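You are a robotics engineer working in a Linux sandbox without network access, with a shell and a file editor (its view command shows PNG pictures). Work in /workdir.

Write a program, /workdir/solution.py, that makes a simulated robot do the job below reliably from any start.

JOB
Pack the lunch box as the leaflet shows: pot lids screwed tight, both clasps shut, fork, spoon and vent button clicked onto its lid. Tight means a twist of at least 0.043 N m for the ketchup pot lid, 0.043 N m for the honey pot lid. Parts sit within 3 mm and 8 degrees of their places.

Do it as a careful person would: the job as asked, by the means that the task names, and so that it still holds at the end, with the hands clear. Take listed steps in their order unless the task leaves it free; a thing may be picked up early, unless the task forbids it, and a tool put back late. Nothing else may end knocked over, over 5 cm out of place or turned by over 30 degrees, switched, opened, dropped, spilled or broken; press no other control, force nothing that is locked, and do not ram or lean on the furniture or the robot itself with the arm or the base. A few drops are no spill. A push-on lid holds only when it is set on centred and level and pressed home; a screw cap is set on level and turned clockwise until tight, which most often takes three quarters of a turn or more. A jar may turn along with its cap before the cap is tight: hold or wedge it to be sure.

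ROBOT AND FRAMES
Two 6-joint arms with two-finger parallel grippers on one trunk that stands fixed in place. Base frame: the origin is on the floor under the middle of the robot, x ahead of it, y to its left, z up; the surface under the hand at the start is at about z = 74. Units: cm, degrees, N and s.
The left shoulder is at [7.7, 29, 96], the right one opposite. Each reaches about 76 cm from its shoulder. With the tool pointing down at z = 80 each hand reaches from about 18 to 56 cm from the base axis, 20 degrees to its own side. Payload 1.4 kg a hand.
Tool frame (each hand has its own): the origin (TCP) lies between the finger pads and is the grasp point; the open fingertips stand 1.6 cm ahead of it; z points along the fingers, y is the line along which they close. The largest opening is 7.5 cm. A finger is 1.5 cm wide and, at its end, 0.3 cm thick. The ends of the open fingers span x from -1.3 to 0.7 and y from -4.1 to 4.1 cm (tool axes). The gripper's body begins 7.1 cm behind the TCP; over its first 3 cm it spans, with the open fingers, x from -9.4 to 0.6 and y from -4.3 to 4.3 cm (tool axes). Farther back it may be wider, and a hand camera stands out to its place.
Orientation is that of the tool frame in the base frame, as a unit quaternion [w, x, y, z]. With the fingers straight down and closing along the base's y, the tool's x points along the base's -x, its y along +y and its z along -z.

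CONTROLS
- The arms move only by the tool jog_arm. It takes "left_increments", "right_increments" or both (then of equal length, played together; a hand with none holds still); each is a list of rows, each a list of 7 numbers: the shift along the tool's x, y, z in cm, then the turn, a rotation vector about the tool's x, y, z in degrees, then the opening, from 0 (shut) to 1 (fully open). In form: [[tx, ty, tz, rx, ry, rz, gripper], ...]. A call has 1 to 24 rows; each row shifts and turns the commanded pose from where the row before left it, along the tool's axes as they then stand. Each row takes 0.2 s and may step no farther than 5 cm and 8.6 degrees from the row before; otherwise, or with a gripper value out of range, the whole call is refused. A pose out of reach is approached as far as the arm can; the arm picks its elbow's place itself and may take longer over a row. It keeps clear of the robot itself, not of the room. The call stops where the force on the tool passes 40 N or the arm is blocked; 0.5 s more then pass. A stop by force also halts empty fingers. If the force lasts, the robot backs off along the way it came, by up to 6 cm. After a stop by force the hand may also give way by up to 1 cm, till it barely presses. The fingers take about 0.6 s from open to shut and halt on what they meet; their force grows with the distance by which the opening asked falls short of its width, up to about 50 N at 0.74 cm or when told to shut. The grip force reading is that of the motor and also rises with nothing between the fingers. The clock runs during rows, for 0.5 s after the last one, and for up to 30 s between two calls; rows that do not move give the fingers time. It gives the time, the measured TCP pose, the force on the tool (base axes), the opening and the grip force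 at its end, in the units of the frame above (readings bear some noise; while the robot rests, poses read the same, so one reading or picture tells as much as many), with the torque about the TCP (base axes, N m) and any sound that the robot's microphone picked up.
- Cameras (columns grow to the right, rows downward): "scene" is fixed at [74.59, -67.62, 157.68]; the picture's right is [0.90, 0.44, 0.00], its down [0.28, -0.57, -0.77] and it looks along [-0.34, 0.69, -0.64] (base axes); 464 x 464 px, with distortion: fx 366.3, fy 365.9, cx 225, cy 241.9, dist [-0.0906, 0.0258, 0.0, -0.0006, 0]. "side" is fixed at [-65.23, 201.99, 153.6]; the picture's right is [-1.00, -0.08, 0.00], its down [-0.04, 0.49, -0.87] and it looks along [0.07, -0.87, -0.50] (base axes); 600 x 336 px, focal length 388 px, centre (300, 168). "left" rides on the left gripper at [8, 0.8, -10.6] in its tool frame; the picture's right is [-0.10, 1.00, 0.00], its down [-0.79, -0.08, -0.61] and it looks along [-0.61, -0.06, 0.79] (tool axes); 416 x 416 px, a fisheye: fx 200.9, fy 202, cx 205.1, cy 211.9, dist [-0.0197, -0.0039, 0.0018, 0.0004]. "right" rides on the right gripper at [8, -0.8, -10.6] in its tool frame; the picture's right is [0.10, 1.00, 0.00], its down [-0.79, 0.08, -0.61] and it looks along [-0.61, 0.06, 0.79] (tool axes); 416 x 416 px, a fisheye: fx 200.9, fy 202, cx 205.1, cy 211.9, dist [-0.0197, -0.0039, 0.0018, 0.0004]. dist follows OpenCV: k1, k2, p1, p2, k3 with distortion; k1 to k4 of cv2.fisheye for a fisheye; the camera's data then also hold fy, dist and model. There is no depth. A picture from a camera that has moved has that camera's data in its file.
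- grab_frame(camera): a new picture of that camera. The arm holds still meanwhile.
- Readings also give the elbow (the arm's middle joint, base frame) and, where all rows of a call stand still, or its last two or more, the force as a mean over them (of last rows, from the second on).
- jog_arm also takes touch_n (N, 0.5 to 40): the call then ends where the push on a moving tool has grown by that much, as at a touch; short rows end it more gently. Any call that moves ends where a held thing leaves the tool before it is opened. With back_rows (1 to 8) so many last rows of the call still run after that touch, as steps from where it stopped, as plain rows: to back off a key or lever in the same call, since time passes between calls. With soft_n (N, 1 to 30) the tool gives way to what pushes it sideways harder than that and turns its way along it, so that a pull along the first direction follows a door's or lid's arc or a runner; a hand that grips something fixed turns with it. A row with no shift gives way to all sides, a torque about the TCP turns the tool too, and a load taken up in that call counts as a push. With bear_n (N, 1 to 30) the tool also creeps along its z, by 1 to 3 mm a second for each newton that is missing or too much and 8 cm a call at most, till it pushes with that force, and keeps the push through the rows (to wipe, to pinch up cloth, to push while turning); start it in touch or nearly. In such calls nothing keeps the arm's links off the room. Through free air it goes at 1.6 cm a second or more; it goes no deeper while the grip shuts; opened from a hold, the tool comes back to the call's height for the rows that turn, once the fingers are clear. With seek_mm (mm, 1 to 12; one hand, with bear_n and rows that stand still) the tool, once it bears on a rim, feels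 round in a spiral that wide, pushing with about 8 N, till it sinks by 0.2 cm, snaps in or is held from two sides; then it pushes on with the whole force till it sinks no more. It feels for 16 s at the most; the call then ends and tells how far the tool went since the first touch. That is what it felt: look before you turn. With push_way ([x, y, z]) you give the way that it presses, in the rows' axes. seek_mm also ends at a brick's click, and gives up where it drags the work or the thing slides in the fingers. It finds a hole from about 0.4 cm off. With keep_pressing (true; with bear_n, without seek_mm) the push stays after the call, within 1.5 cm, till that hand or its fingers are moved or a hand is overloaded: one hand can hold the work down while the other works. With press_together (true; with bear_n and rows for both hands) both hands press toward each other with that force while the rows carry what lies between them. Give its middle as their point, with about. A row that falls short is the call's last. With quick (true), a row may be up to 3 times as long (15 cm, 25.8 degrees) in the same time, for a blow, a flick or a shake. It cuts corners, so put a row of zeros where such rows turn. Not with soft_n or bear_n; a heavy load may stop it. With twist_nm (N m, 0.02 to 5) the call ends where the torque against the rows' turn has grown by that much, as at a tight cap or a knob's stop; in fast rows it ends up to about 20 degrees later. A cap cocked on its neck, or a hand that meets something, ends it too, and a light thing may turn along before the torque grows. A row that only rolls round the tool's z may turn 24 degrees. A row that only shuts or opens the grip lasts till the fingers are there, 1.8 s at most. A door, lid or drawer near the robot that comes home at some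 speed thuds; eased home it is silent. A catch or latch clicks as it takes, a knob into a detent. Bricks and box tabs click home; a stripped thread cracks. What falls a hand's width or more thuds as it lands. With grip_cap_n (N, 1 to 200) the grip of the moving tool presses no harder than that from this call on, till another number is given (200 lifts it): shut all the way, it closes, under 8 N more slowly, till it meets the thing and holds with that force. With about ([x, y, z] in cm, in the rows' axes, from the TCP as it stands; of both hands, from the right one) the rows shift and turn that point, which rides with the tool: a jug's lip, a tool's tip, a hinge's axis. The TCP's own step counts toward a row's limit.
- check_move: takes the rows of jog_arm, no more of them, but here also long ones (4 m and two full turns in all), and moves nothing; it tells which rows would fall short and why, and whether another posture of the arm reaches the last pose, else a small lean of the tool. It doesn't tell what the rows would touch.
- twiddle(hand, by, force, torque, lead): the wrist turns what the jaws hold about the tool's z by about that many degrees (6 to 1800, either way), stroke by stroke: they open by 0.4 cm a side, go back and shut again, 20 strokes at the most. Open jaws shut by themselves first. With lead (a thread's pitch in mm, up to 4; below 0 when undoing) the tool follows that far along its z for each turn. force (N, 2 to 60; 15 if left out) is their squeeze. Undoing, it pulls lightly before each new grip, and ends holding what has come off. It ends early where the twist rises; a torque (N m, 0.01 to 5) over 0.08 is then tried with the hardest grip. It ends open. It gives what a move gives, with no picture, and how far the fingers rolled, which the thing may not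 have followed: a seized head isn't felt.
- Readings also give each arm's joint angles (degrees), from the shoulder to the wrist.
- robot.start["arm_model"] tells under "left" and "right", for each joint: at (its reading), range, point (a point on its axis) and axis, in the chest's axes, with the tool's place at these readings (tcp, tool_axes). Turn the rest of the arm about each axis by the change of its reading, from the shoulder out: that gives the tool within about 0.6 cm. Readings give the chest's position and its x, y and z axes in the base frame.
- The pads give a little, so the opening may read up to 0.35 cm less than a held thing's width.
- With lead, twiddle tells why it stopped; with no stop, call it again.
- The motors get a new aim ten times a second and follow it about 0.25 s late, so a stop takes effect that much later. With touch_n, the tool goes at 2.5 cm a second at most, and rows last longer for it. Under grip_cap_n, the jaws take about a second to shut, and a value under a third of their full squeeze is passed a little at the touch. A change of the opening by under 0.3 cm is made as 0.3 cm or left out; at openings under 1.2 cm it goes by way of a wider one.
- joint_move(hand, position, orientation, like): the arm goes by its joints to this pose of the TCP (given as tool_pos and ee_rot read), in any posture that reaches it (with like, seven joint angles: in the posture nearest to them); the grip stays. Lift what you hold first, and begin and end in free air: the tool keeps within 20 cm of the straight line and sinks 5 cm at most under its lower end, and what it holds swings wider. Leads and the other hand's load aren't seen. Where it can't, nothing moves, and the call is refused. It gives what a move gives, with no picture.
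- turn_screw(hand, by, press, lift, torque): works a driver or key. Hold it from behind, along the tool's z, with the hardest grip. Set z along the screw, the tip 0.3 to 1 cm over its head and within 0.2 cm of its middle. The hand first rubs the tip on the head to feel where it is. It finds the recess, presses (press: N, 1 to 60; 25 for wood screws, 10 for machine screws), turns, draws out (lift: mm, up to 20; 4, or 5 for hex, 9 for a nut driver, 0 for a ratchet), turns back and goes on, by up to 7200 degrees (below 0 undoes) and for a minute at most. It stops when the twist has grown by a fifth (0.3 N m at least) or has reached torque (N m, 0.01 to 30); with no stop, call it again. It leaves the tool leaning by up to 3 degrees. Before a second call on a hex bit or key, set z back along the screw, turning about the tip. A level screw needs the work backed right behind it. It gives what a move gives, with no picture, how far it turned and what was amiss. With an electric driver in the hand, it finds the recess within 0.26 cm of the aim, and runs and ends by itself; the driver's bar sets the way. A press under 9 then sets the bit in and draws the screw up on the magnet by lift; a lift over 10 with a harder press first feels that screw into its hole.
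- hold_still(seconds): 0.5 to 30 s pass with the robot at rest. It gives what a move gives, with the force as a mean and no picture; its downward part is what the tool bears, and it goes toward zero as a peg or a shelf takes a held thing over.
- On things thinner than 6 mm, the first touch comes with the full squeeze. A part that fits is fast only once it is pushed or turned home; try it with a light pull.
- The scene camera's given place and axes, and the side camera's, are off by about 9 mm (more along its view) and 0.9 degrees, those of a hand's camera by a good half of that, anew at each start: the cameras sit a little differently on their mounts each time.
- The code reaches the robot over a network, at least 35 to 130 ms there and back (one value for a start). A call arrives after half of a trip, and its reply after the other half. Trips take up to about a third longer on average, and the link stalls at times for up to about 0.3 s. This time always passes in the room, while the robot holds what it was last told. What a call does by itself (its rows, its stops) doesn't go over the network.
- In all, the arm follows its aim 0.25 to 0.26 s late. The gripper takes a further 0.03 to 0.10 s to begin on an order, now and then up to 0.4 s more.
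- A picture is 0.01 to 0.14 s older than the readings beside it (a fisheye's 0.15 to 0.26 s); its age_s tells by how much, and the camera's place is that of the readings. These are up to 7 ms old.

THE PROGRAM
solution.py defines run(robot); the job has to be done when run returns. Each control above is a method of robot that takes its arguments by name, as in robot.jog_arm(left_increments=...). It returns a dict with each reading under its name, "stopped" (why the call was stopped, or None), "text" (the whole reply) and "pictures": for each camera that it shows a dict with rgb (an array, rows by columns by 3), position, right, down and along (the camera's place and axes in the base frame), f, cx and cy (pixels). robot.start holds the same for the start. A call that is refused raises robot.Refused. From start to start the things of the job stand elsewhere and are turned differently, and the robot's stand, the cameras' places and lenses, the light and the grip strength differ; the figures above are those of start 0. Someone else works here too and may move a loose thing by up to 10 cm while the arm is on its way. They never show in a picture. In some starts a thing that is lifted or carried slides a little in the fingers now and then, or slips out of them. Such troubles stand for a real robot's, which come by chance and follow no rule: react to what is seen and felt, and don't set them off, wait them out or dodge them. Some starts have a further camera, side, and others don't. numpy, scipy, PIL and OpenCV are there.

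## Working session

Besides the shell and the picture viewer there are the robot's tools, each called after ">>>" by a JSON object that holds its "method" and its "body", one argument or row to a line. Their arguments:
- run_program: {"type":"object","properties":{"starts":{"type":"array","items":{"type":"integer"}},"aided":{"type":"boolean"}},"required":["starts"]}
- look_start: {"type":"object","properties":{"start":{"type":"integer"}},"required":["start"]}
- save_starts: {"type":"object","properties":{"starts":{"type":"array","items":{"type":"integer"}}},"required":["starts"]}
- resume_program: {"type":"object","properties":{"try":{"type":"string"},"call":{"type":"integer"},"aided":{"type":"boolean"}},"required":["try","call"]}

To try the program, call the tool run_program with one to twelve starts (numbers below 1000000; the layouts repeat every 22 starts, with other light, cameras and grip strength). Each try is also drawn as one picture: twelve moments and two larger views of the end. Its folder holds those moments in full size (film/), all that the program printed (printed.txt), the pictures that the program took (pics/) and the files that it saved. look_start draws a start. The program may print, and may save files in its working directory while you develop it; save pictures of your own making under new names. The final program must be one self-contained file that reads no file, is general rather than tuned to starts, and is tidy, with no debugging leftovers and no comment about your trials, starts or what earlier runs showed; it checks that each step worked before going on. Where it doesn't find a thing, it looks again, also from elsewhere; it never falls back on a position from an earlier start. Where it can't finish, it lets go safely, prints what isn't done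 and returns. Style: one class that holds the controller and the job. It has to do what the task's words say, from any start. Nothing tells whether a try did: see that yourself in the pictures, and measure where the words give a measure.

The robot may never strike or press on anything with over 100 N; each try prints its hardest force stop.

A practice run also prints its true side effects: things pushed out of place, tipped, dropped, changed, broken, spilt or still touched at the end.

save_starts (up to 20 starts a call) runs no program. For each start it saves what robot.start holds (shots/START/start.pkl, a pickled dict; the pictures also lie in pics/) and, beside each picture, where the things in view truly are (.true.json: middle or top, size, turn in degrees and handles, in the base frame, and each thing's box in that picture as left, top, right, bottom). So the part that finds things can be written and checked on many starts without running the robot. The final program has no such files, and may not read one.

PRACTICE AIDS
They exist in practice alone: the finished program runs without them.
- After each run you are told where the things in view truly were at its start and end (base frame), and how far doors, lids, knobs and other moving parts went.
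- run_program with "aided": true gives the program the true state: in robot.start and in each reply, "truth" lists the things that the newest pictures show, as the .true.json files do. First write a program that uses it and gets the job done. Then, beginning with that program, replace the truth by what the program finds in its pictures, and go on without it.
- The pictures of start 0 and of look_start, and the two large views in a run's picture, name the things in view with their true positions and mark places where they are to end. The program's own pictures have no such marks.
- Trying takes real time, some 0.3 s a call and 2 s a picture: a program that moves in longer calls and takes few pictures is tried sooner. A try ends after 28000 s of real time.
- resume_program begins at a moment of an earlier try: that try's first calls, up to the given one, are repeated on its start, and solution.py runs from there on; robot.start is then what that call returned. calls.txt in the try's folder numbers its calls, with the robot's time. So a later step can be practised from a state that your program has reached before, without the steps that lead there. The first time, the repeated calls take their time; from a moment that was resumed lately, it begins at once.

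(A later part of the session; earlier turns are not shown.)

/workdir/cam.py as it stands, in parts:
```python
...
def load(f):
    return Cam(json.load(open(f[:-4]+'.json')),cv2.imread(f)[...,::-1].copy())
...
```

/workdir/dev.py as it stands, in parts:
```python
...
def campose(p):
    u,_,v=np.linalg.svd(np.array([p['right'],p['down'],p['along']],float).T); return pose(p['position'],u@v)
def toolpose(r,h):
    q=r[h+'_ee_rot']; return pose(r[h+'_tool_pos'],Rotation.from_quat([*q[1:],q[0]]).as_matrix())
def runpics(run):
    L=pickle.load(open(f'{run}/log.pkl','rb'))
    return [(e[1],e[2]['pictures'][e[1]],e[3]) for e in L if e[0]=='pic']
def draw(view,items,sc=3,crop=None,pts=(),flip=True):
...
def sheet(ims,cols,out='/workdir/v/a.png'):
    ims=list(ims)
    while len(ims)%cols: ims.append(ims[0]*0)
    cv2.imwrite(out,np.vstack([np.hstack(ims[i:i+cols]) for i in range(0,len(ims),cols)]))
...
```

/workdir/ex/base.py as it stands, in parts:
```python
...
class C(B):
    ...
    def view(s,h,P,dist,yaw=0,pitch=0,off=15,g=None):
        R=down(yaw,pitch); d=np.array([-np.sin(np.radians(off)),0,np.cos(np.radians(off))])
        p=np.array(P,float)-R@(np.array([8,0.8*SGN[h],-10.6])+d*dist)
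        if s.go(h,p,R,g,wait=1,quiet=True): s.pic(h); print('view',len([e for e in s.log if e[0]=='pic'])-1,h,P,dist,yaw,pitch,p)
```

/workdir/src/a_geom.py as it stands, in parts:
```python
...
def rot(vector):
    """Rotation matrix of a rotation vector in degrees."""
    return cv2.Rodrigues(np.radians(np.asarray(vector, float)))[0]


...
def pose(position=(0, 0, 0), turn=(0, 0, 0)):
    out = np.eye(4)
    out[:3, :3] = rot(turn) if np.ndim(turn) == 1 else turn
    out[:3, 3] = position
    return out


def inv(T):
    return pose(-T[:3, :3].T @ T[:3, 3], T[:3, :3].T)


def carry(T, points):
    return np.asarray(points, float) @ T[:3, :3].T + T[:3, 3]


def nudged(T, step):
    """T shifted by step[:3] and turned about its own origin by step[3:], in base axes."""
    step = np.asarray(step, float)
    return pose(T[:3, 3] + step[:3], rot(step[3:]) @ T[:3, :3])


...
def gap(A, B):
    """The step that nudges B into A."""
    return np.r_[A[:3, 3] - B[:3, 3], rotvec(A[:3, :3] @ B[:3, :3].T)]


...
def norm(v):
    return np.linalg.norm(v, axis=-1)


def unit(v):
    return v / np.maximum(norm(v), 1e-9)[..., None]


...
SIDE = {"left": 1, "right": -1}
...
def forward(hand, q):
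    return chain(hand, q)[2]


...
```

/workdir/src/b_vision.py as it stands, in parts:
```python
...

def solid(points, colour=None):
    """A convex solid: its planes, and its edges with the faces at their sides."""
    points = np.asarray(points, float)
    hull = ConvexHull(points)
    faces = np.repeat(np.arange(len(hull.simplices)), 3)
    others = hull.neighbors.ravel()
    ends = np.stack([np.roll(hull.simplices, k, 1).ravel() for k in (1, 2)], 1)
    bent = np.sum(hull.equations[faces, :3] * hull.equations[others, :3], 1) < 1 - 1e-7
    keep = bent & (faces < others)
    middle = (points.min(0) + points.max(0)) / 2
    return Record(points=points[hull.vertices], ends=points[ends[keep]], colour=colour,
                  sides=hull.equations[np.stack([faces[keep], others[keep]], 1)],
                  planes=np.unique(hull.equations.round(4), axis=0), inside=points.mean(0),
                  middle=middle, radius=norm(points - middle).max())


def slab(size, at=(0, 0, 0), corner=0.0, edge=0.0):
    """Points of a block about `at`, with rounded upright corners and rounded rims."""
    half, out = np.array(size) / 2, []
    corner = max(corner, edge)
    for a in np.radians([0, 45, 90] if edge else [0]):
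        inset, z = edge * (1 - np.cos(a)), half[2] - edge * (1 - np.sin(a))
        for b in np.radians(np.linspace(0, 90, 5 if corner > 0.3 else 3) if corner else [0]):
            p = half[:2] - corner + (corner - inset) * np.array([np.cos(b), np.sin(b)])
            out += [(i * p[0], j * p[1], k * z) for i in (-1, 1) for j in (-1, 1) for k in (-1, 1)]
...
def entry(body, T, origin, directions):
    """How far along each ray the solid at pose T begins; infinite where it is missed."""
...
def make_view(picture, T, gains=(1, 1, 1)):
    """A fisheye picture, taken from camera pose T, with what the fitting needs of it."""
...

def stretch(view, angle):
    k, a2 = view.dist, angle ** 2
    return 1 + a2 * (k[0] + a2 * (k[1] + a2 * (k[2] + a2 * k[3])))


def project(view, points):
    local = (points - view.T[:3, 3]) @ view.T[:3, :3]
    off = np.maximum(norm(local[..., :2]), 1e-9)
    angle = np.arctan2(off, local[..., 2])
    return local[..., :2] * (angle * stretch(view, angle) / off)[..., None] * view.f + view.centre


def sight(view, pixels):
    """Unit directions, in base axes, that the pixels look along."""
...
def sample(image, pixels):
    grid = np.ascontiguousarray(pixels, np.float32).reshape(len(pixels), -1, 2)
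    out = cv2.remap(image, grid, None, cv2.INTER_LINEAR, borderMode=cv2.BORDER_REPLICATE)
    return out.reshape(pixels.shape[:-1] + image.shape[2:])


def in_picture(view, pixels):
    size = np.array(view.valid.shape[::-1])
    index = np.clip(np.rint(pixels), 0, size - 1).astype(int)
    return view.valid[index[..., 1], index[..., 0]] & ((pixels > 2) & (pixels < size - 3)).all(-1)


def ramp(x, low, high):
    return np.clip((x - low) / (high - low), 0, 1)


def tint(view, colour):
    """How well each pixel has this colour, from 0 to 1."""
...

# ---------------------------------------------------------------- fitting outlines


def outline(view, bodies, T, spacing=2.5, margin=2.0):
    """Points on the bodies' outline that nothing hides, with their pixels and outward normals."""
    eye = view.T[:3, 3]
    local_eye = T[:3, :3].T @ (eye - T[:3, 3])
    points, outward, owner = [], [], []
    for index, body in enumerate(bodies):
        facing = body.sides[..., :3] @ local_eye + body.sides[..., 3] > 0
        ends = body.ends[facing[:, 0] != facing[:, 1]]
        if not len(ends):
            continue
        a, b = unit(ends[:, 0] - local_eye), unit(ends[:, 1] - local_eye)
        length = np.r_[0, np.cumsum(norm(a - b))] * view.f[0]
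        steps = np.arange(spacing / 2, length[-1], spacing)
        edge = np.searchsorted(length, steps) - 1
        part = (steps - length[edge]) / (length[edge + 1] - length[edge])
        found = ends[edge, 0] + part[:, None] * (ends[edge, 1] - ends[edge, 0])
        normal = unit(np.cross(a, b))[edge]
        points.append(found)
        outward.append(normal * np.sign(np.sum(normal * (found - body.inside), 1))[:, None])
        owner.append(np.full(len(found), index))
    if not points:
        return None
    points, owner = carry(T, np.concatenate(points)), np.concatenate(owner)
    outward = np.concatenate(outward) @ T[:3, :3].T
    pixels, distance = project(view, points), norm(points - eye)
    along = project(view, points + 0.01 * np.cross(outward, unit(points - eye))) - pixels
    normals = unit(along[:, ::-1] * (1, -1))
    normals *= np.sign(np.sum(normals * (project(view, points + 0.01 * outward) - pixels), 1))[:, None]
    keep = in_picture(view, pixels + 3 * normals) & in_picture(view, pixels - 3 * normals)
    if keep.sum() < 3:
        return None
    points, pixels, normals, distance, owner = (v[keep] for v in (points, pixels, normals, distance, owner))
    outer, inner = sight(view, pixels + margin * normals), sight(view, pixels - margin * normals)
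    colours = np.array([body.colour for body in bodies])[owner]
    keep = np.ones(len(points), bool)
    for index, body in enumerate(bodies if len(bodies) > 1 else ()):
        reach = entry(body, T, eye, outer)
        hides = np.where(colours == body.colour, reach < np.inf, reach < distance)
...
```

View /workdir/v/a.png

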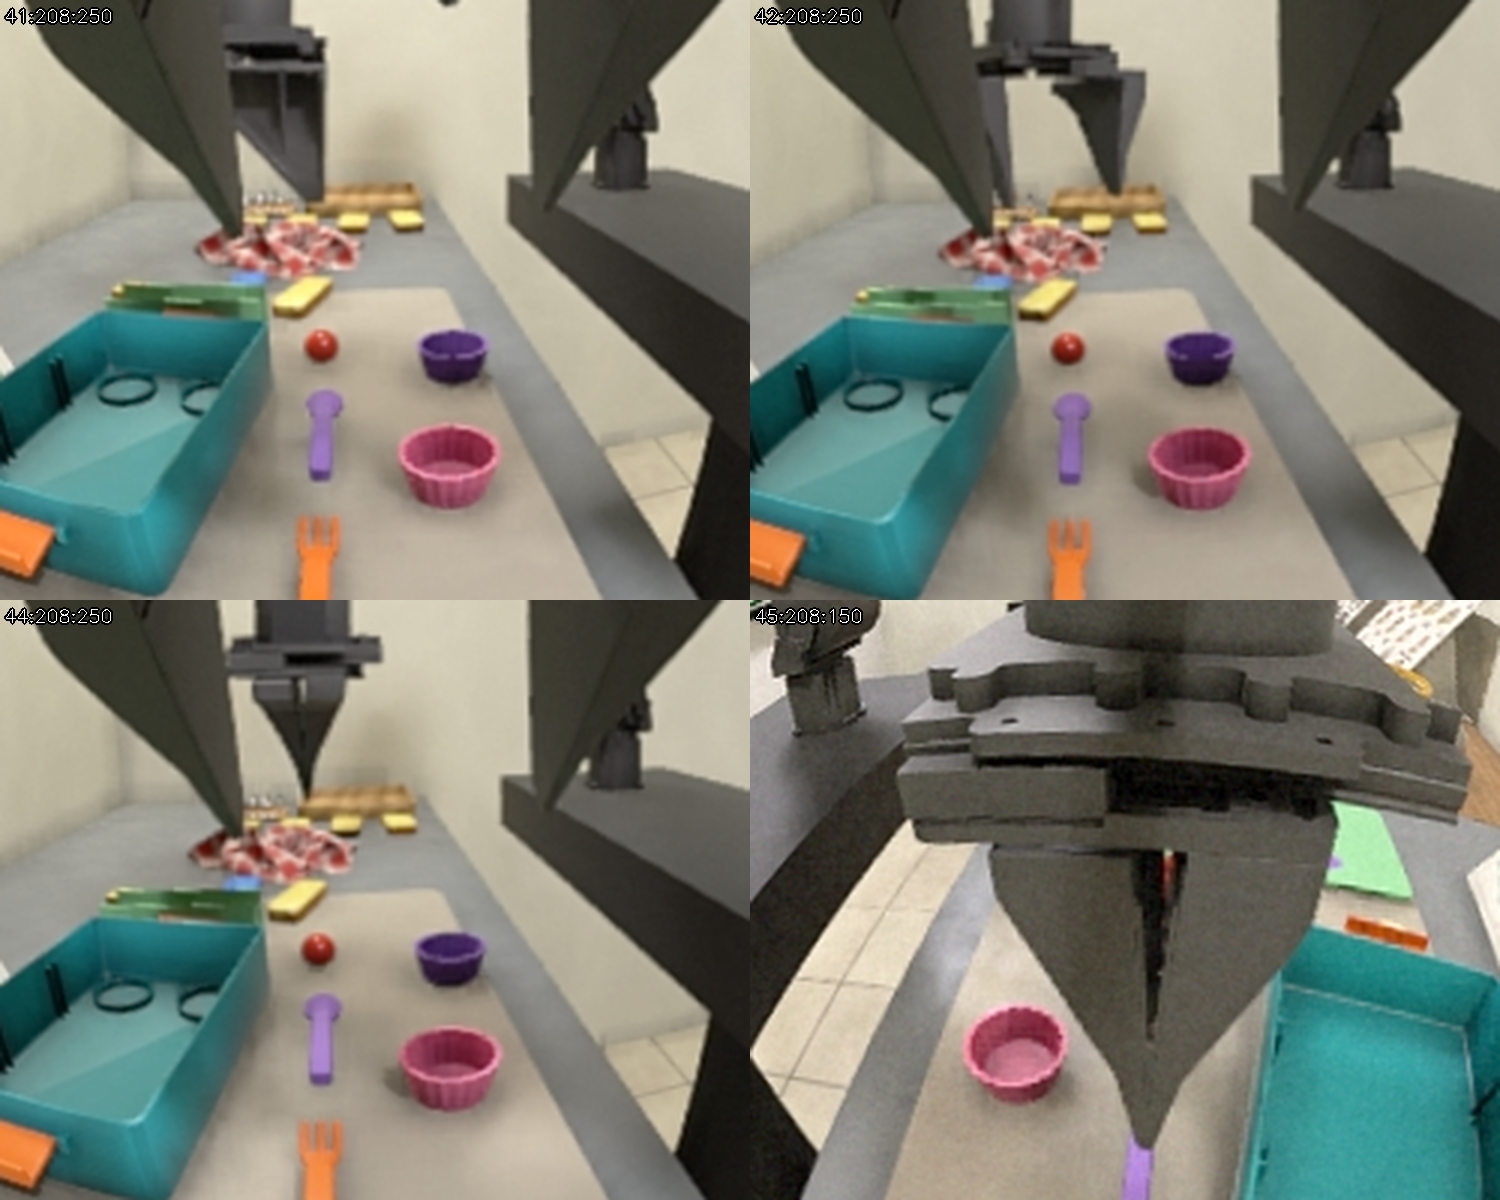

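```bash
cd /workdir && cat > t_fing.py <<'E'
from dev import *
ims=[]
for run,hand,w in (('runs/008_start3','left',7.5),('runs/008_start3','left',3.75)):
    P=[p for p in runpics(run) if p[0]==hand and abs(p[2][hand+'_width']-w)<.3]
    print(len(P),[p[2][hand+'_width'] for p in P][:8], (inv(toolpose(P[0][2],hand))@campose(P[0][1])).round(3), {k:P[0][1][k] for k in ('f','fy','cx','cy','dist')})
    m=np.mean([p[1]['rgb'] for p in P],0)[::-1,::-1,::-1]; m=(255*(m/255)**.6).astype(np.uint8)
    x0,y0,sc=70,95,6
    c=cv2.resize(m[y0:y0+145,x0:x0+275],None,fx=sc,fy=sc,interpolation=cv2.INTER_CUBIC)
    for x in range(80,345,20): cv2.putText(c,str(x),(int((x-x0+.5)*sc),14),0,.45,(0,255,255),1); cv2.line(c,(int((x-x0+.5)*sc),0),(int((x-x0+.5)*sc),20),(0,255,255))
    for y in range(100,240,20): cv2.putText(c,str(y),(0,int((y-y0+.5)*sc)),0,.45,(0,255,255),1); cv2.line(c,(0,int((y-y0+.5)*sc)),(40,int((y-y0+.5)*sc)),(0,255,255))
    ims.append(c)
sheet(ims,1)
E
python3 t_fing.py
```

```text
18 [7.5, 7.5, 7.5, 7.5, 7.5, 7.5, 7.5, 7.5] [[ -0.1   -0.79  -0.61   7.98]
 [  0.99  -0.08  -0.06   0.74]
 [ -0.    -0.61   0.79 -10.61]
 [  0.     0.     0.     1.  ]] {'f': 200.9, 'fy': 202.0, 'cx': 205.1, 'cy': 211.9, 'dist': array([-0.02, -0.  ,  0.  ,  0.  ])}
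6 [3.8, 3.8, 3.8, 3.76, 3.74, 3.8] [[ -0.1   -0.79  -0.61   7.98]
 [  0.99  -0.08  -0.06   0.81]
 [ -0.    -0.61   0.79 -10.59]
 [  0.     0.     0.     1.  ]] {'f': 200.9, 'fy': 202.0, 'cx': 205.1, 'cy': 211.9, 'dist': array([-0.02, -0.  ,  0.  ,  0.  ])}
```

View /workdir/v/a.png

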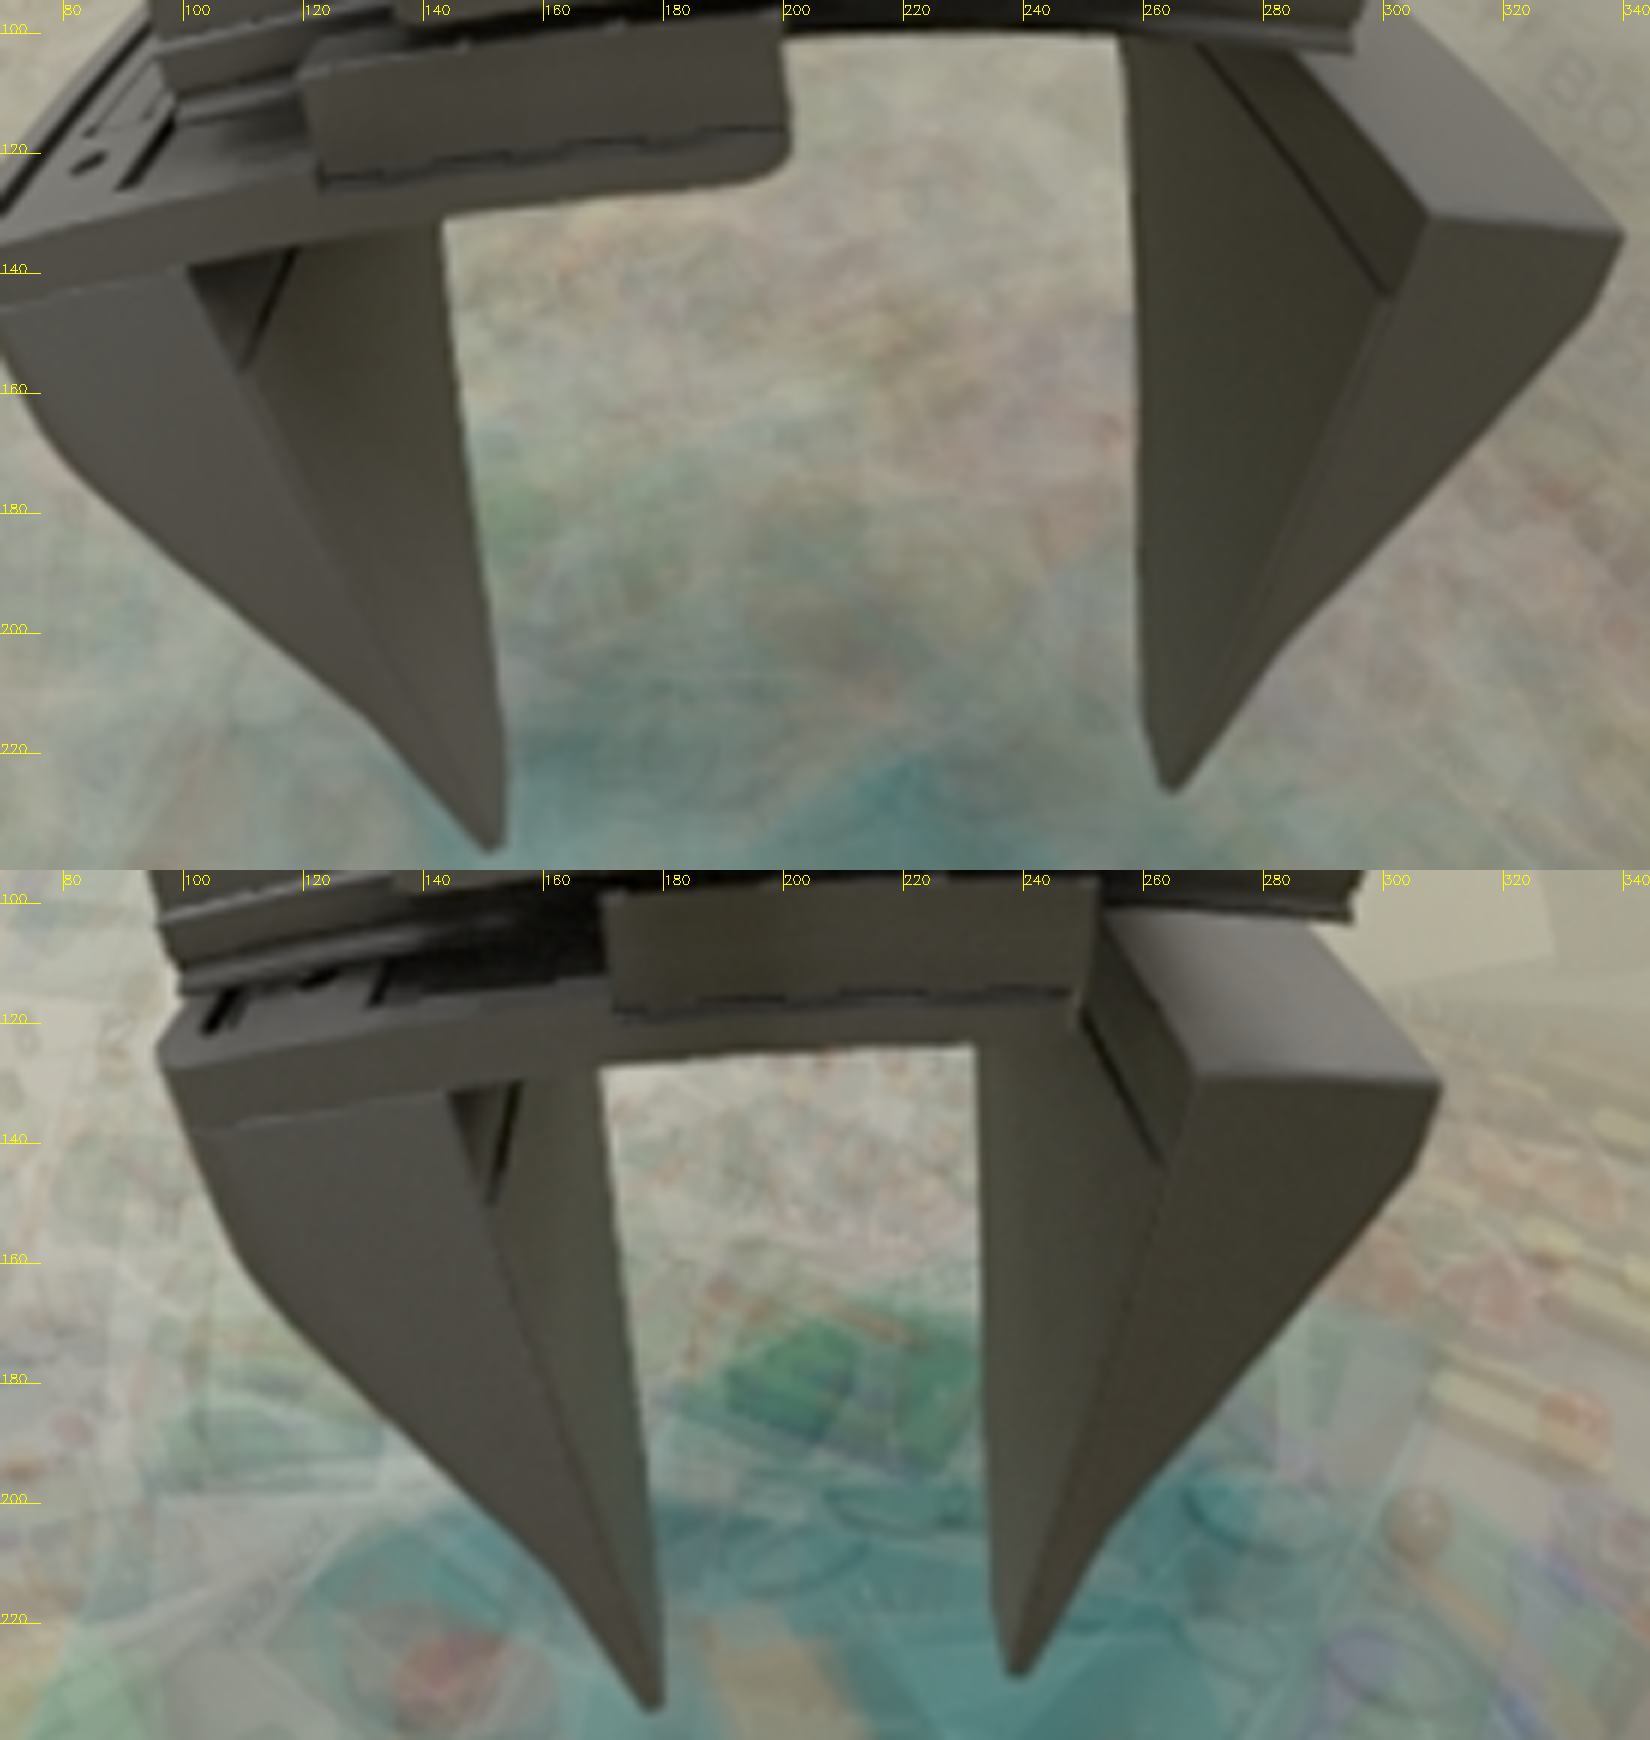

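```bash
cd /workdir && cat > t_f2.py <<'E'
from dev import *
h,p,r=runpics('runs/008_start3')[0]
M=inv(toolpose(r,h))@campose(p); v=make_view(p,M)
def tri(obs):
    A=np.zeros((3,3));b=np.zeros(3)
    for (x,y),w,s in obs:
        d=sight(v,np.array([415-x,415-y],float)); o=M[:3,3].copy()
        o[1]=s*o[1]-w/2; d=d*(1,s,1); N=np.eye(3)-np.outer(d,d); A+=N;b+=N@o
    return np.linalg.solve(A,b)
def on(px,w,s,axis,val):
    d=sight(v,415-np.array(px,float)); o=M[:3,3].copy(); o[1]=s*o[1]-w/2; d=d*(1,s,1); return o+d*(val-o[axis])/d[axis]
print('tip',tri([((151,236.5),7.5,1),((265,226.5),7.5,-1),((178,234.5),3.8,1),((239,229),3.8,-1)]))
print('k1',tri([((130.5,213.5),7.5,1),((281.5,205),7.5,-1),((160,209),3.8,1),((255.5,203),3.8,-1)]))
print('bk',tri([((153.5,222),7.5,1),((259.5,213),7.5,-1),((180,220),3.8,1),((234.5,214),3.8,-1)]))
print('k2L',tri([((80,171),7.5,1),((110.5,162),3.8,1)]),'k2R',tri([((334,147),7.5,-1),((305,144),3.8,-1)]))
print('topR',tri([((340,133.5),7.5,-1),((310,130),3.8,-1)]),tri([((307.5,130.5),7.5,-1),((269,129),3.8,-1)]))
print('bar',tri([((201,118),7.5,1),((249,113),3.8,1)]),tri([((101,139),7.5,1),((144,131.5),3.8,1)]))
for px,s in(((143.3,131),1),((147,170),1),((256,101),-1),((259,160),-1)): print(on(px,7.5,s,1,0))
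E
python3 t_f2.py
```

```text
tip [0.91 0.41 2.02]
k1 [ 0.39  1.3  -0.23]
bk [-0.27  0.24  1.88]
k2L [ 1.    2.8  -5.06] k2R [ 1.22  2.47 -5.67]
topR [ 1.31  2.41 -6.55] [ 1.39  0.38 -6.56]
bar [ 1.21 -3.33 -7.08] [ 1.43  0.69 -6.76]
[-2.53  0.   -4.48]
[-1.18  0.   -2.47]
[-4.88  0.   -5.06]
[-2.37  0.   -1.63]
```

```bash
cd /workdir && python3 - <<'E'
import re
s=open('src/b_vision.py').read()
s=s.replace('''planes=np.unique(hull.equations.round(4), axis=0), inside=points.mean(0),
                  middle=middle, radius=norm(points - middle).max())
''','''planes=np.unique(hull.equations.round(4), axis=0),
                  middle=middle, radius=norm(points - middle).max())


def brink(points):
    """The top edge of a hollow with this shape: it shows where the eye looks in over it."""
    hollow = solid(points, "plain")
    top = (hollow.sides[..., 2] > 0.999).any(1)
    sides = hollow.sides[top]
    sides[sides[..., 2] < 0.999] *= -1
    return Record(**{**vars(hollow), "ends": hollow.ends[top], "sides": sides, "radius": 0.0})
''')
i=s.index('# ---------------------------------------------------------------- fitting outlines')
s=s[:i]+'''# ---------------------------------------------------------------- fitting outlines


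def outline(view, bodies, T, spacing=2.5, margin=2.0):
    """Points on the bodies' outline that nothing hides, with their pixels and outward normals.

    A body without a colour gives no outline and only hides the others.
    """
    eye = view.T[:3, 3]
    local_eye = T[:3, :3].T @ (eye - T[:3, 3])
    points, outward, owner = [], [], []
    for index, body in enumerate(bodies):
        facing = body.sides[..., :3] @ local_eye + body.sides[..., 3] > 0
        shown = facing[:, 0] != facing[:, 1]
        if not body.colour or not shown.any():
            continue
        ends = body.ends[shown]
        a, b = unit(ends[:, 0] - local_eye), unit(ends[:, 1] - local_eye)
        normal = unit(np.cross(a, b))
        normal *= np.sign(np.sum(normal * body.sides[shown, :, :3].sum(1), 1))[:, None]
        length = np.r_[0, np.cumsum(norm(a - b))] * view.f[0]
        steps = np.arange(spacing / 2, length[-1], spacing)
        edge = np.searchsorted(length, steps) - 1
        part = (steps - length[edge]) / (length[edge + 1] - length[edge])
        points.append(ends[edge, 0] + part[:, None] * (ends[edge, 1] - ends[edge, 0]))
        outward.append(normal[edge])
        owner.append(np.full(len(edge), index))
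    if not points:
        return None
    points, owner = carry(T, np.concatenate(points)), np.concatenate(owner)
    outward = np.concatenate(outward) @ T[:3, :3].T
    pixels, distance = project(view, points), norm(points - eye)
    along = project(view, points + 0.01 * np.cross(outward, unit(points - eye))) - pixels
    normals = unit(along[:, ::-1] * (1, -1))
    normals *= np.sign(np.sum(normals * (project(view, points + 0.01 * outward) - pixels), 1))[:, None]
    keep = in_picture(view, pixels + 3 * normals) & in_picture(view, pixels - 3 * normals)
    if keep.sum() < 3:
        return None
    points, pixels, normals, distance, owner = (v[keep] for v in (points, pixels, normals, distance, owner))
    outer, inner = sight(view, pixels + margin * normals), sight(view, pixels - margin * normals)
    colours = np.array([body.colour or "" for body in bodies])[owner]
    keep = np.ones(len(points), bool)
    for index, body in enumerate(bodies if len(bodies) > 1 else ()):
        reach = entry(body, T, eye, outer)
        hides = (reach < distance - 0.3 * (colours == "plain")) | ((colours == body.alike) & (reach < np.inf))
        keep &= ~(hides & (owner != index))
    for body, place in view.blockers:
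        reach = entry(body, place, eye, np.r_[outer, inner]).reshape(2, -1)
        keep &= (reach.min(0) > distance - 0.1) & ((colours != body.alike) | (reach[0] == np.inf))
    if keep.sum() < 3:
        return None
    return Record(points=points[keep], pixels=pixels[keep], normals=normals[keep], colours=colours[keep])


def find_edges(view, line, reach):
    """Where, along each normal, the picture shows the outline, and how clearly."""
    fine, plain = reach <= 3, line.colours == "plain"
    step = 0.5 if fine else 1.0
    offsets = np.arange(-reach - 3, reach + 3.01, step)
    grid = line.pixels[:, None] + offsets[:, None] * line.normals[:, None]
    match = np.zeros(grid.shape[:2], np.float32)
    for colour in set(line.colours[~plain]):
        match[line.colours == colour] = sample(tint(view, colour), grid[line.colours == colour])
    pad = int(3 / step)
    total = np.cumsum(np.pad(match, ((0, 0), (1, 0))), 1)
    index = np.arange(pad, len(offsets) - pad)
    drop = (total[:, index] - total[:, index - pad] - total[:, index + pad + 1] + total[:, index + 1]) / pad
    mix = sample(view.mix, grid)
    change = mix[:, index - 1] + mix[:, index - 2] - mix[:, index + 1] - mix[:, index + 2]
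    score = norm(change)
    for colour, sign in (("dark", -2), ("white", 2), ("plain", 2)):
        score[line.colours == colour] = sign * change[line.colours == colour, :, 0]
    drop[plain] = ramp(score[plain], 0, 60)
    score = np.maximum(score if fine else drop, 0) * in_picture(view, grid[:, index])
    best = np.argmax(score * (1 - 0.4 * (offsets[index] / reach) ** 2), 1).clip(1, len(index) - 2)
    rows = np.arange(len(best))
    for _ in range(2):
        best = (best + np.argmax([score[rows, best + k] for k in (-1, 0, 1)], 0) - 1).clip(1, len(index) - 2)
    before, peak, after = (score[rows, best + k] for k in (-1, 0, 1))
    shift = np.clip(0.5 * (before - after) / np.minimum(before - 2 * peak + after, -1e-6), -1, 1)
    weight = ramp(peak, 4, 16) * ramp(drop[rows, best], -0.05, 0.3) if fine else ramp(peak, 0.1, 0.6)
    return offsets[index][best] + shift * step, weight * (peak >= np.maximum(before, after))


def slopes(view, line, T):
    """How far the outline moves outward, in pixels, with each way of nudging pose T."""
    by_shift = np.stack([np.sum((project(view, line.points + 0.01 * axis) - line.pixels) * line.normals, 1)
                         for axis in (X, Y, Z)], 1) / 0.01
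    return np.c_[by_shift, np.radians(np.cross(line.points - T[:3, 3], by_shift))]


def fit(sights, T, spread, reaches=(10, 6, 3, 2, 2), prior=None):
    """Moves bodies from pose T until their outline lies on the pictures' edges.

    sights are pairs of a view and the bodies; spread is how far the pose may be from the prior
    (six numbers, or a covariance).  The result tells the pose and how much of the outline was met.
    """
    prior = T if prior is None else prior
    belief = np.linalg.inv(spread) if np.ndim(spread) == 2 else np.diag(1 / np.square(spread))
    out = Record(T=T, cov=np.linalg.inv(belief), weight=np.zeros((6, 6)), support=0.0, count=0, miss=np.inf)
    for reach in reaches:
        lines = [(view, outline(view, bodies, out.T, 2.5 if reach <= 3 else 4.0)) for view, bodies in sights]
        terms = [(slopes(view, line, out.T), *find_edges(view, line, reach)) for view, line in lines if line]
        if not terms:
            return out
        slope, error, weight = map(np.concatenate, zip(*terms))
        step, off = np.zeros(6), gap(out.T, prior)
        noise = 0.7 if reach <= 3 else 0.4 * reach
        for width in (1.0 * reach, 0.5 * reach, 0.3 * reach, 0.25 * reach):
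            trust = weight / (1 + ((error - slope @ step) / max(width, 0.8)) ** 2) ** 2 / noise ** 2
            normal = slope.T @ (slope * trust[:, None])
            step = np.linalg.solve(normal + belief, slope.T @ (trust * error) - belief @ off)
        left = np.abs(error - slope @ step)
        met = weight * (left < 1.2)
        out = Record(T=nudged(out.T, step), cov=np.linalg.inv(normal + belief), weight=normal, support=met.mean(),
                     count=met.sum(), miss=np.sqrt(met @ left ** 2 / max(met.sum(), 1e-6)))
    return out
'''
s=s.replace('def solid(points, colour=None):\n    """A convex solid: its planes, and its edges with the faces at their sides."""','def solid(points, colour=None, alike=None):\n    """A convex solid: its planes, and its edges with the faces at their sides.\n\n    Outlines of its colour, or of the colour `alike`, do not show against it.\n    """')
s=s.replace('ends=points[ends[keep]], colour=colour,','ends=points[ends[keep]], colour=colour, alike=alike or colour,')
s=s.replace('''def stretch(view, angle):''','''def reframed(view, G):
    """The same picture with everything moved by G."""
    return Record(**{**vars(view), "T": G @ view.T, "blockers": [(b, G @ T) for b, T in view.blockers]})


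def stretch(view, angle):''')
open('src/b_vision.py','w').write(s)
E
cat >> dev.py <<'E'
from scipy.spatial import cKDTree
def bundle(shape,par,obs,poses,spreads,reaches=(3,3,2,2),psig=0.3,fixed=(),quiet=False):
    """shape(par,arg)->bodies; obs: (view,group,arg); poses[group], spreads[group]"""
    par=dict(par); names=[k for k in par if k not in fixed]; p0=dict(par); prior=dict(poses); poses=dict(poses); G=list(poses); n=len(names)
    for reach in reaches:
        cache={}
        def sh(k,arg):
            if (k,arg) not in cache: cache[k,arg]=shape({**par,k:par[k]+.02} if k else par,arg)
            return cache[k,arg]
        terms=[]
        for v,g,arg in obs:
            l=outline(v,sh(None,arg),poses[g],2.5)
            if l is None: continue
            e,w=find_edges(v,l,reach); J=np.zeros((len(e),n+6)); J[:,n:]=slopes(v,l,poses[g]); v0=Record(**{**vars(v),'blockers':[]})
            for i,k in enumerate(names):
                m=outline(v0,sh(k,arg),poses[g],.7)
                if m is None: continue
                d,j=cKDTree(m.pixels).query(l.pixels); ok=(d<1.2)&(np.sum(m.normals[j]*l.normals,1)>.95)
                J[:,i]=np.where(ok,np.sum((m.pixels[j]-l.pixels)*unit(l.normals+m.normals[j]),1)/.02,0)
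            J[:,:n]*=np.abs(J[:,:n])>.3
            terms.append((g,J,e,w))
        N=n+6*len(G); step=np.zeros(N)
        for width in (reach,.5*reach,.3*reach):
            A=np.zeros((N,N));b=np.zeros(N); res=[]
            for g,J,e,w in terms:
                ix=np.r_[np.arange(n),n+6*G.index(g)+np.arange(6)]; r=e-J@step[ix]
                t=w/(1+(r/max(width,.8))**2)**2/max(.7,.4*reach*(reach>3))**2; A[np.ix_(ix,ix)]+=J.T@(J*t[:,None]); b[ix]+=J.T@(t*e); res.append(np.c_[r,w])
            for i,k in enumerate(names): A[i,i]+=1/psig**2; b[i]-=(par[k]-p0[k])/psig**2
            for i,g in enumerate(G):
                ix=n+6*i+np.arange(6); W=1/np.square(spreads[g]); A[ix,ix]+=W; b[ix]-=W*gap(poses[g],prior[g])
            step=np.linalg.solve(A,b)
        for i,k in enumerate(names): par[k]+=step[i]
        for i,g in enumerate(G): poses[g]=nudged(poses[g],step[n+6*i:n+6*i+6])
        res=np.concatenate(res); m=res[:,1]*(np.abs(res[:,0])<1.2)
        if not quiet: print('reach',reach,'support %.2f miss %.2f'%(m.mean(),np.sqrt(m@res[:,0]**2/m.sum())))
    sd=np.sqrt(np.diag(np.linalg.inv(A)))
    print(', '.join('%s=%.3f(%d)'%(k,par[k],sd[i]*1000) for i,k in enumerate(names)))
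    return par,poses
def nominal_mount(h):
    s=SIDE[h]; a=np.radians(37.6); 
    return pose((8,.8*s,-10.6),rot(5.8*s*Z)@np.array([[0,-np.cos(a),-np.sin(a)],[1,0,0],[0,-np.sin(a),np.cos(a)]]))
E
cat > t_m.py <<'E'
from dev import *
for h in SIDE:
    G=np.array([gap(inv(toolpose(r,h))@campose(p),nominal_mount(h)) for s in (0,3,9) for hh,p,r in runpics(f'runs/008_start{s}') if hh==h])
    for k in range(3): print(h,G[k*37:k*37+37].mean(0).round(3).tolist(),G[k*37:k*37+37].std(0))
for n in range(0,8):
    st=pickle.load(open(f'shots/{n}/start.pkl','rb')); print({k:v for k,v in st['pictures']['left'].items() if k in('f','fy','cx','cy')},st['pictures']['right']['f'],st['left_width'],gap(inv(toolpose(st,'left'))@campose(st['pictures']['left']),nominal_mount('left')))
E
python3 t_m.py
```

```text
left [-0.061, -0.016, 0.045, 0.019, -0.147, -0.19] [0.03 0.03 0.06 0.14 0.11 0.09]
left [-0.019, -0.022, -0.0, -0.026, -0.122, -0.197] [0.02 0.04 0.02 0.05 0.07 0.05]
left [-0.05, -0.023, 0.024, -0.046, -0.186, -0.207] [0.02 0.02 0.02 0.08 0.08 0.05]
right [-0.054, -0.058, -0.042, 0.019, -0.137, 0.22] [0.12 0.06 0.03 0.05 0.06 0.05]
right [-0.047, 0.077, -0.047, -0.045, -0.161, 0.214] [0.09 0.04 0.03 0.06 0.08 0.05]
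right [-0.062, -0.03, -0.041, -0.016, -0.194, 0.158] [0.11 0.05 0.03 0.12 0.07 0.04]
{'f': 200.9, 'cx': 205.1, 'cy': 211.9, 'fy': 202.0} 200.9 7.49 [-0.09 -0.08  0.02  0.06 -0.17 -0.17]
{'f': 200.9, 'cx': 205.1, 'cy': 211.9, 'fy': 202.0} 200.9 7.5 [-0.03 -0.06  0.02  0.05 -0.16 -0.31]
{'f': 200.9, 'cx': 205.1, 'cy': 211.9, 'fy': 202.0} 200.9 7.5 [-0.05  0.02  0.02  0.03 -0.27 -0.18]
{'f': 200.9, 'cx': 205.1, 'cy': 211.9, 'fy': 202.0} 200.9 7.5 [-0.   -0.01 -0.01 -0.1  -0.15 -0.28]
{'f': 200.9, 'cx': 205.1, 'cy': 211.9, 'fy': 202.0} 200.9 7.5 [-0.04 -0.    0.04 -0.02 -0.17 -0.09]
{'f': 200.9, 'cx': 205.1, 'cy': 211.9, 'fy': 202.0} 200.9 7.51 [-0.07  0.    0.02  0.09 -0.16 -0.18]
{'f': 200.9, 'cx': 205.1, 'cy': 211.9, 'fy': 202.0} 200.9 7.51 [-0.07 -0.05  0.01  0.07 -0.18 -0.34]
{'f': 200.9, 'cx': 205.1, 'cy': 211.9, 'fy': 202.0} 200.9 7.5 [-0.02 -0.06  0.04  0.05 -0.16 -0.16]
```

```bash
cd /workdir && cat > t_m.py <<'E'
from dev import *
h='right'
for hh,p,r in runpics(f'runs/008_start0')[37:55]:
    q=np.delete(r[h+'_joint angles'],2); Tq=forward(h,q); T=toolpose(r,h); Tc=campose(p)@inv(nominal_mount(h))
    print(r[h+'_width'],'read-fk',gap(T,Tq),'cam-fk',gap(Tc,Tq),'q',q.round())
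L=pickle.load(open('runs/008_start0/log.pkl','rb')); e=[e for e in L if e[0]=='pic'][3]; print({k:v for k,v in e[2].items() if k!='pictures'},{k:v for k,v in e[2]['pictures']['left'].items() if k!='rgb'} if 0 else e[2].keys()) if 0 else print(e[2].keys(),e[2]['text'][:300])
E
python3 t_m.py
```

```text
7.49 read-fk [-0.02 -0.02 -0.03  0.04  0.12  0.02] cam-fk [ 0.1  -0.25  0.04 -0.09  0.   -0.27] q [18. 24. 87. 54. 83. 70.]
7.49 read-fk [ 0.02 -0.   -0.02 -0.01 -0.05 -0.  ] cam-fk [ 0.18 -0.13  0.07  0.11 -0.12 -0.26] q [32. 45. 65. 47. 94. 16.]
5.6 read-fk [-0.   -0.02 -0.02 -0.07  0.08  0.02] cam-fk [ 0.04 -0.1   0.05  0.03  0.14 -0.18] q [  20.   26.   94.   47.   77. -104.]
3.81 read-fk [ 0.03 -0.03  0.04  0.04  0.01 -0.04] cam-fk [ 0.13 -0.2   0.09  0.01 -0.14 -0.27] q [ 42.  19. 105.  27. 100.  68.]
1.89 read-fk [-0.03 -0.03 -0.01  0.04  0.08  0.06] cam-fk [ 0.08 -0.24  0.05 -0.09  0.01 -0.24] q [ 20.  13. 114.  32.  84.  89.]
7.49 read-fk [ 0.02 -0.    0.05 -0.01 -0.04 -0.08] cam-fk [ 0.13 -0.11  0.09  0.12 -0.13 -0.18] q [ 23.  49.  49.  66.  83. -31.]
7.49 read-fk [ 0.02  0.02  0.01  0.01 -0.    0.02] cam-fk [ 0.14 -0.17  0.1   0.07 -0.16 -0.23] q [ 62.  43.  69.  53. 118.  85.]
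7.49 read-fk [ 0.04 -0.04  0.02 -0.02 -0.1   0.05] cam-fk [ 0.12 -0.11  0.11  0.14 -0.03 -0.18] q [ 45.  18. 103.  39.  82. -53.]
5.6 read-fk [ 0.02 -0.    0.01  0.01 -0.07  0.07] cam-fk [ 0.15 -0.15  0.08 -0.07 -0.16 -0.22] q [24. 41. 58. 74. 91. 18.]
3.81 read-fk [-0.02  0.02 -0.01  0.01  0.01  0.1 ] cam-fk [ 0.06 -0.06  0.06  0.16  0.09 -0.1 ] q [ 24.  36.  70.  53.  79. -92.]
1.89 read-fk [-0.05  0.02  0.03 -0.04  0.08  0.13] cam-fk [ 0.07 -0.07  0.12  0.13  0.06 -0.16] q [ 30.  36.  65.  52.  70. -40.]
7.49 read-fk [-0.   -0.   -0.03 -0.12 -0.02  0.06] cam-fk [ 0.15 -0.18  0.04 -0.05 -0.11 -0.24] q [47. 45. 45. 71. 96. 69.]
7.49 read-fk [ 0.    0.03 -0.   -0.01  0.04 -0.13] cam-fk [ 0.13 -0.13  0.09  0.06 -0.07 -0.24] q [43. 45. 48. 65. 84. 31.]
7.49 read-fk [-0.   -0.01 -0.03 -0.02 -0.04 -0.02] cam-fk [ 0.14 -0.15  0.04  0.07 -0.01 -0.19] q [ 17.  37.  57.  65.  69. -26.]
5.6 read-fk [ 0.01  0.03  0.    0.06 -0.03  0.16] cam-fk [ 0.14 -0.05  0.06  0.14 -0.05 -0.12] q [ 30.  59.  31.  78.  80. -39.]
3.81 read-fk [-0.04  0.   -0.02 -0.07  0.02  0.02] cam-fk [ 0.09 -0.14  0.07  0.01 -0.11 -0.13] q [ 51.  40.  61.  55. 113.  50.]
1.89 read-fk [ 0.04 -0.02  0.02  0.02 -0.06  0.06] cam-fk [ 0.16 -0.1   0.09  0.15 -0.16 -0.22] q [ 42.  45.  60.  67.  87. -12.]
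7.49 read-fk [ 0.01 -0.01  0.02 -0.04 -0.11 -0.03] cam-fk [ 0.16 -0.19  0.07 -0.05 -0.16 -0.24] q [17. 53. 51. 63. 80. 41.]
dict_keys(['stopped', 'text', 'taken', 'truth', 'pictures']) taken
```

```bash
cd /workdir && sed -i 's/a=np.radians(37.6); /a=np.radians(37.45)/; s/rot(5.8\*s\*Z)/rot(5.6*s*Z)/' dev.py && python3 - <<'E'
from dev import *
for h in SIDE:
    G=np.array([gap(inv(toolpose(r,h))@campose(p),nominal_mount(h)) for s in (0,3,9) for hh,p,r in runpics(f'runs/008_start{s}') if hh==h]); print(G.mean(0))
E
cat > t_f3.py <<'E'
from dev import *
def fshape(p,w):
    out=[]
    for s in (1,-1):
        def S(pts,c='dark',a=None): return solid([(x,s*(w/2+y),z) for x,y,z in pts],c,a)
        zt=1.6
        tip=[(p['xf'],0,zt),(p['xf'],p['t0'],zt),(p['xb'],0,zt),(p['xb'],.15,zt),(p['xf'],0,p['z1']),(p['xf'],p['t1'],p['z1']),(p['xk'],0,p['zk']),(p['xk'],.15,p['zk'])]
        main=[(p['xf'],0,p['z1']),(p['xf'],p['t1'],p['z1']),(p['xk'],0,p['zk']),(p['xk'],.15,p['zk']),(p['xf'],p['g'],-5),(p['xf'],p['t2'],-5),(p['xe'],p['g'],-5),(p['xe'],p['g']+.2,-5)]
        base=[(x,y,z) for x in (p['xf']+.3,-8) for y in (.2,3.3) for z in (-4.6,-7)]
        out+=[S(tip),S(main),S(base,None,'dark')]
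    return out+[solid(slab((10,9,10),(-4.2,0,-11.3)),None,'dark')]
par=dict(xf=.6,t0=.3,xb=-.5,z1=-.5,t1=.9,xk=-.9,zk=.9,t2=2.6,xe=-6,g=.2)
obs=[];poses={};spreads={}
def add(g,h,p,w):
    v=make_view(p,nominal_mount(h)); v.rgb=v.rgb.astype(np.uint8); tint(v,'dark'); v.hsv=v.soft=None
    obs.append((v,g,round(w,2))); poses[g]=np.eye(4); spreads[g]=(.35,.35,.35,.6,.6,.6)
for s in (0,3,9):
    for i,(h,p,r) in enumerate(runpics(f'runs/008_start{s}')):
        if i%37<12 or i%37==36: add((s,h),h,p,r[h+'_width'])
for s in range(10,26):
    st=pickle.load(open(f'shots/{s}/start.pkl','rb'))
    for h in SIDE: add((s,h),h,st['pictures'][h],7.5)
# move the frame's origin to the camera so that the priors are independent
C=pose((8,0,-10.6)); 
def shape(p,w): return [solid(carry(inv(C),b.points),b.colour,b.alike) for b in fshape(p,w)]
for g in poses:
    f=fit([(v,shape(par,w)) for v,gg,w in obs if gg==g],C,spreads[g],(16,10,6,4)); poses[g]=f.T
import dev
start=dict(poses)
par,po=bundle(shape,par,obs,start,spreads,(6,4,3,3),psig=1)
par,po=bundle(shape,par,obs,po,spreads,(3,2,2),psig=1)
G=np.array([gap(po[g],C) for g in po]); print(G[:6]); print('mean',G.mean(0),'sd',G.std(0))
sheet([draw(obs[i][0],[(shape(par,obs[i][2]),po[obs[i][1]])],4,(100,165,345,300)) for i in (0,3,4,12,39,42)],2)
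E
python3 t_f3.py
```

```text
[-0.04 -0.02  0.02 -0.   -0.3   0.  ]
[-0.05 -0.   -0.04 -0.03 -0.31 -0.  ]
reach 6 support 0.85 miss 0.47
reach 4 support 0.86 miss 0.47
reach 3 support 0.87 miss 0.29
reach 3 support 0.87 miss 0.29
xf=0.785(12), t0=0.267(3), xb=-0.250(29), z1=-0.961(11), t1=0.684(4), xk=-1.023(17), zk=0.992(14), t2=2.327(8), xe=-6.330(33), g=0.305(6)
reach 3 support 0.87 miss 0.29
reach 2 support 0.87 miss 0.28
reach 2 support 0.87 miss 0.27
xf=0.819(16), t0=0.268(3), xb=-0.190(26), z1=-1.008(13), t1=0.707(4), xk=-1.003(19), zk=0.951(15), t2=2.342(8), xe=-6.286(34), g=0.308(6)
[[-0.38 -0.18  0.42  0.38 -0.09 -0.1 ]
 [ 0.26 -0.5   0.03 -0.43  0.43  0.1 ]
 [ 0.74  0.25 -0.49  0.19 -0.24 -0.11]
 [ 0.11 -0.24 -0.27  0.11 -0.2   0.47]
 [-0.17 -0.48 -0.31  0.01 -0.54  0.4 ]
 [-0.25  0.2  -0.19 -0.32  0.01  0.01]]
mean [-0.16 -0.08  0.02  0.12  0.    0.07] sd [0.35 0.31 0.51 0.31 0.3  0.34]
```

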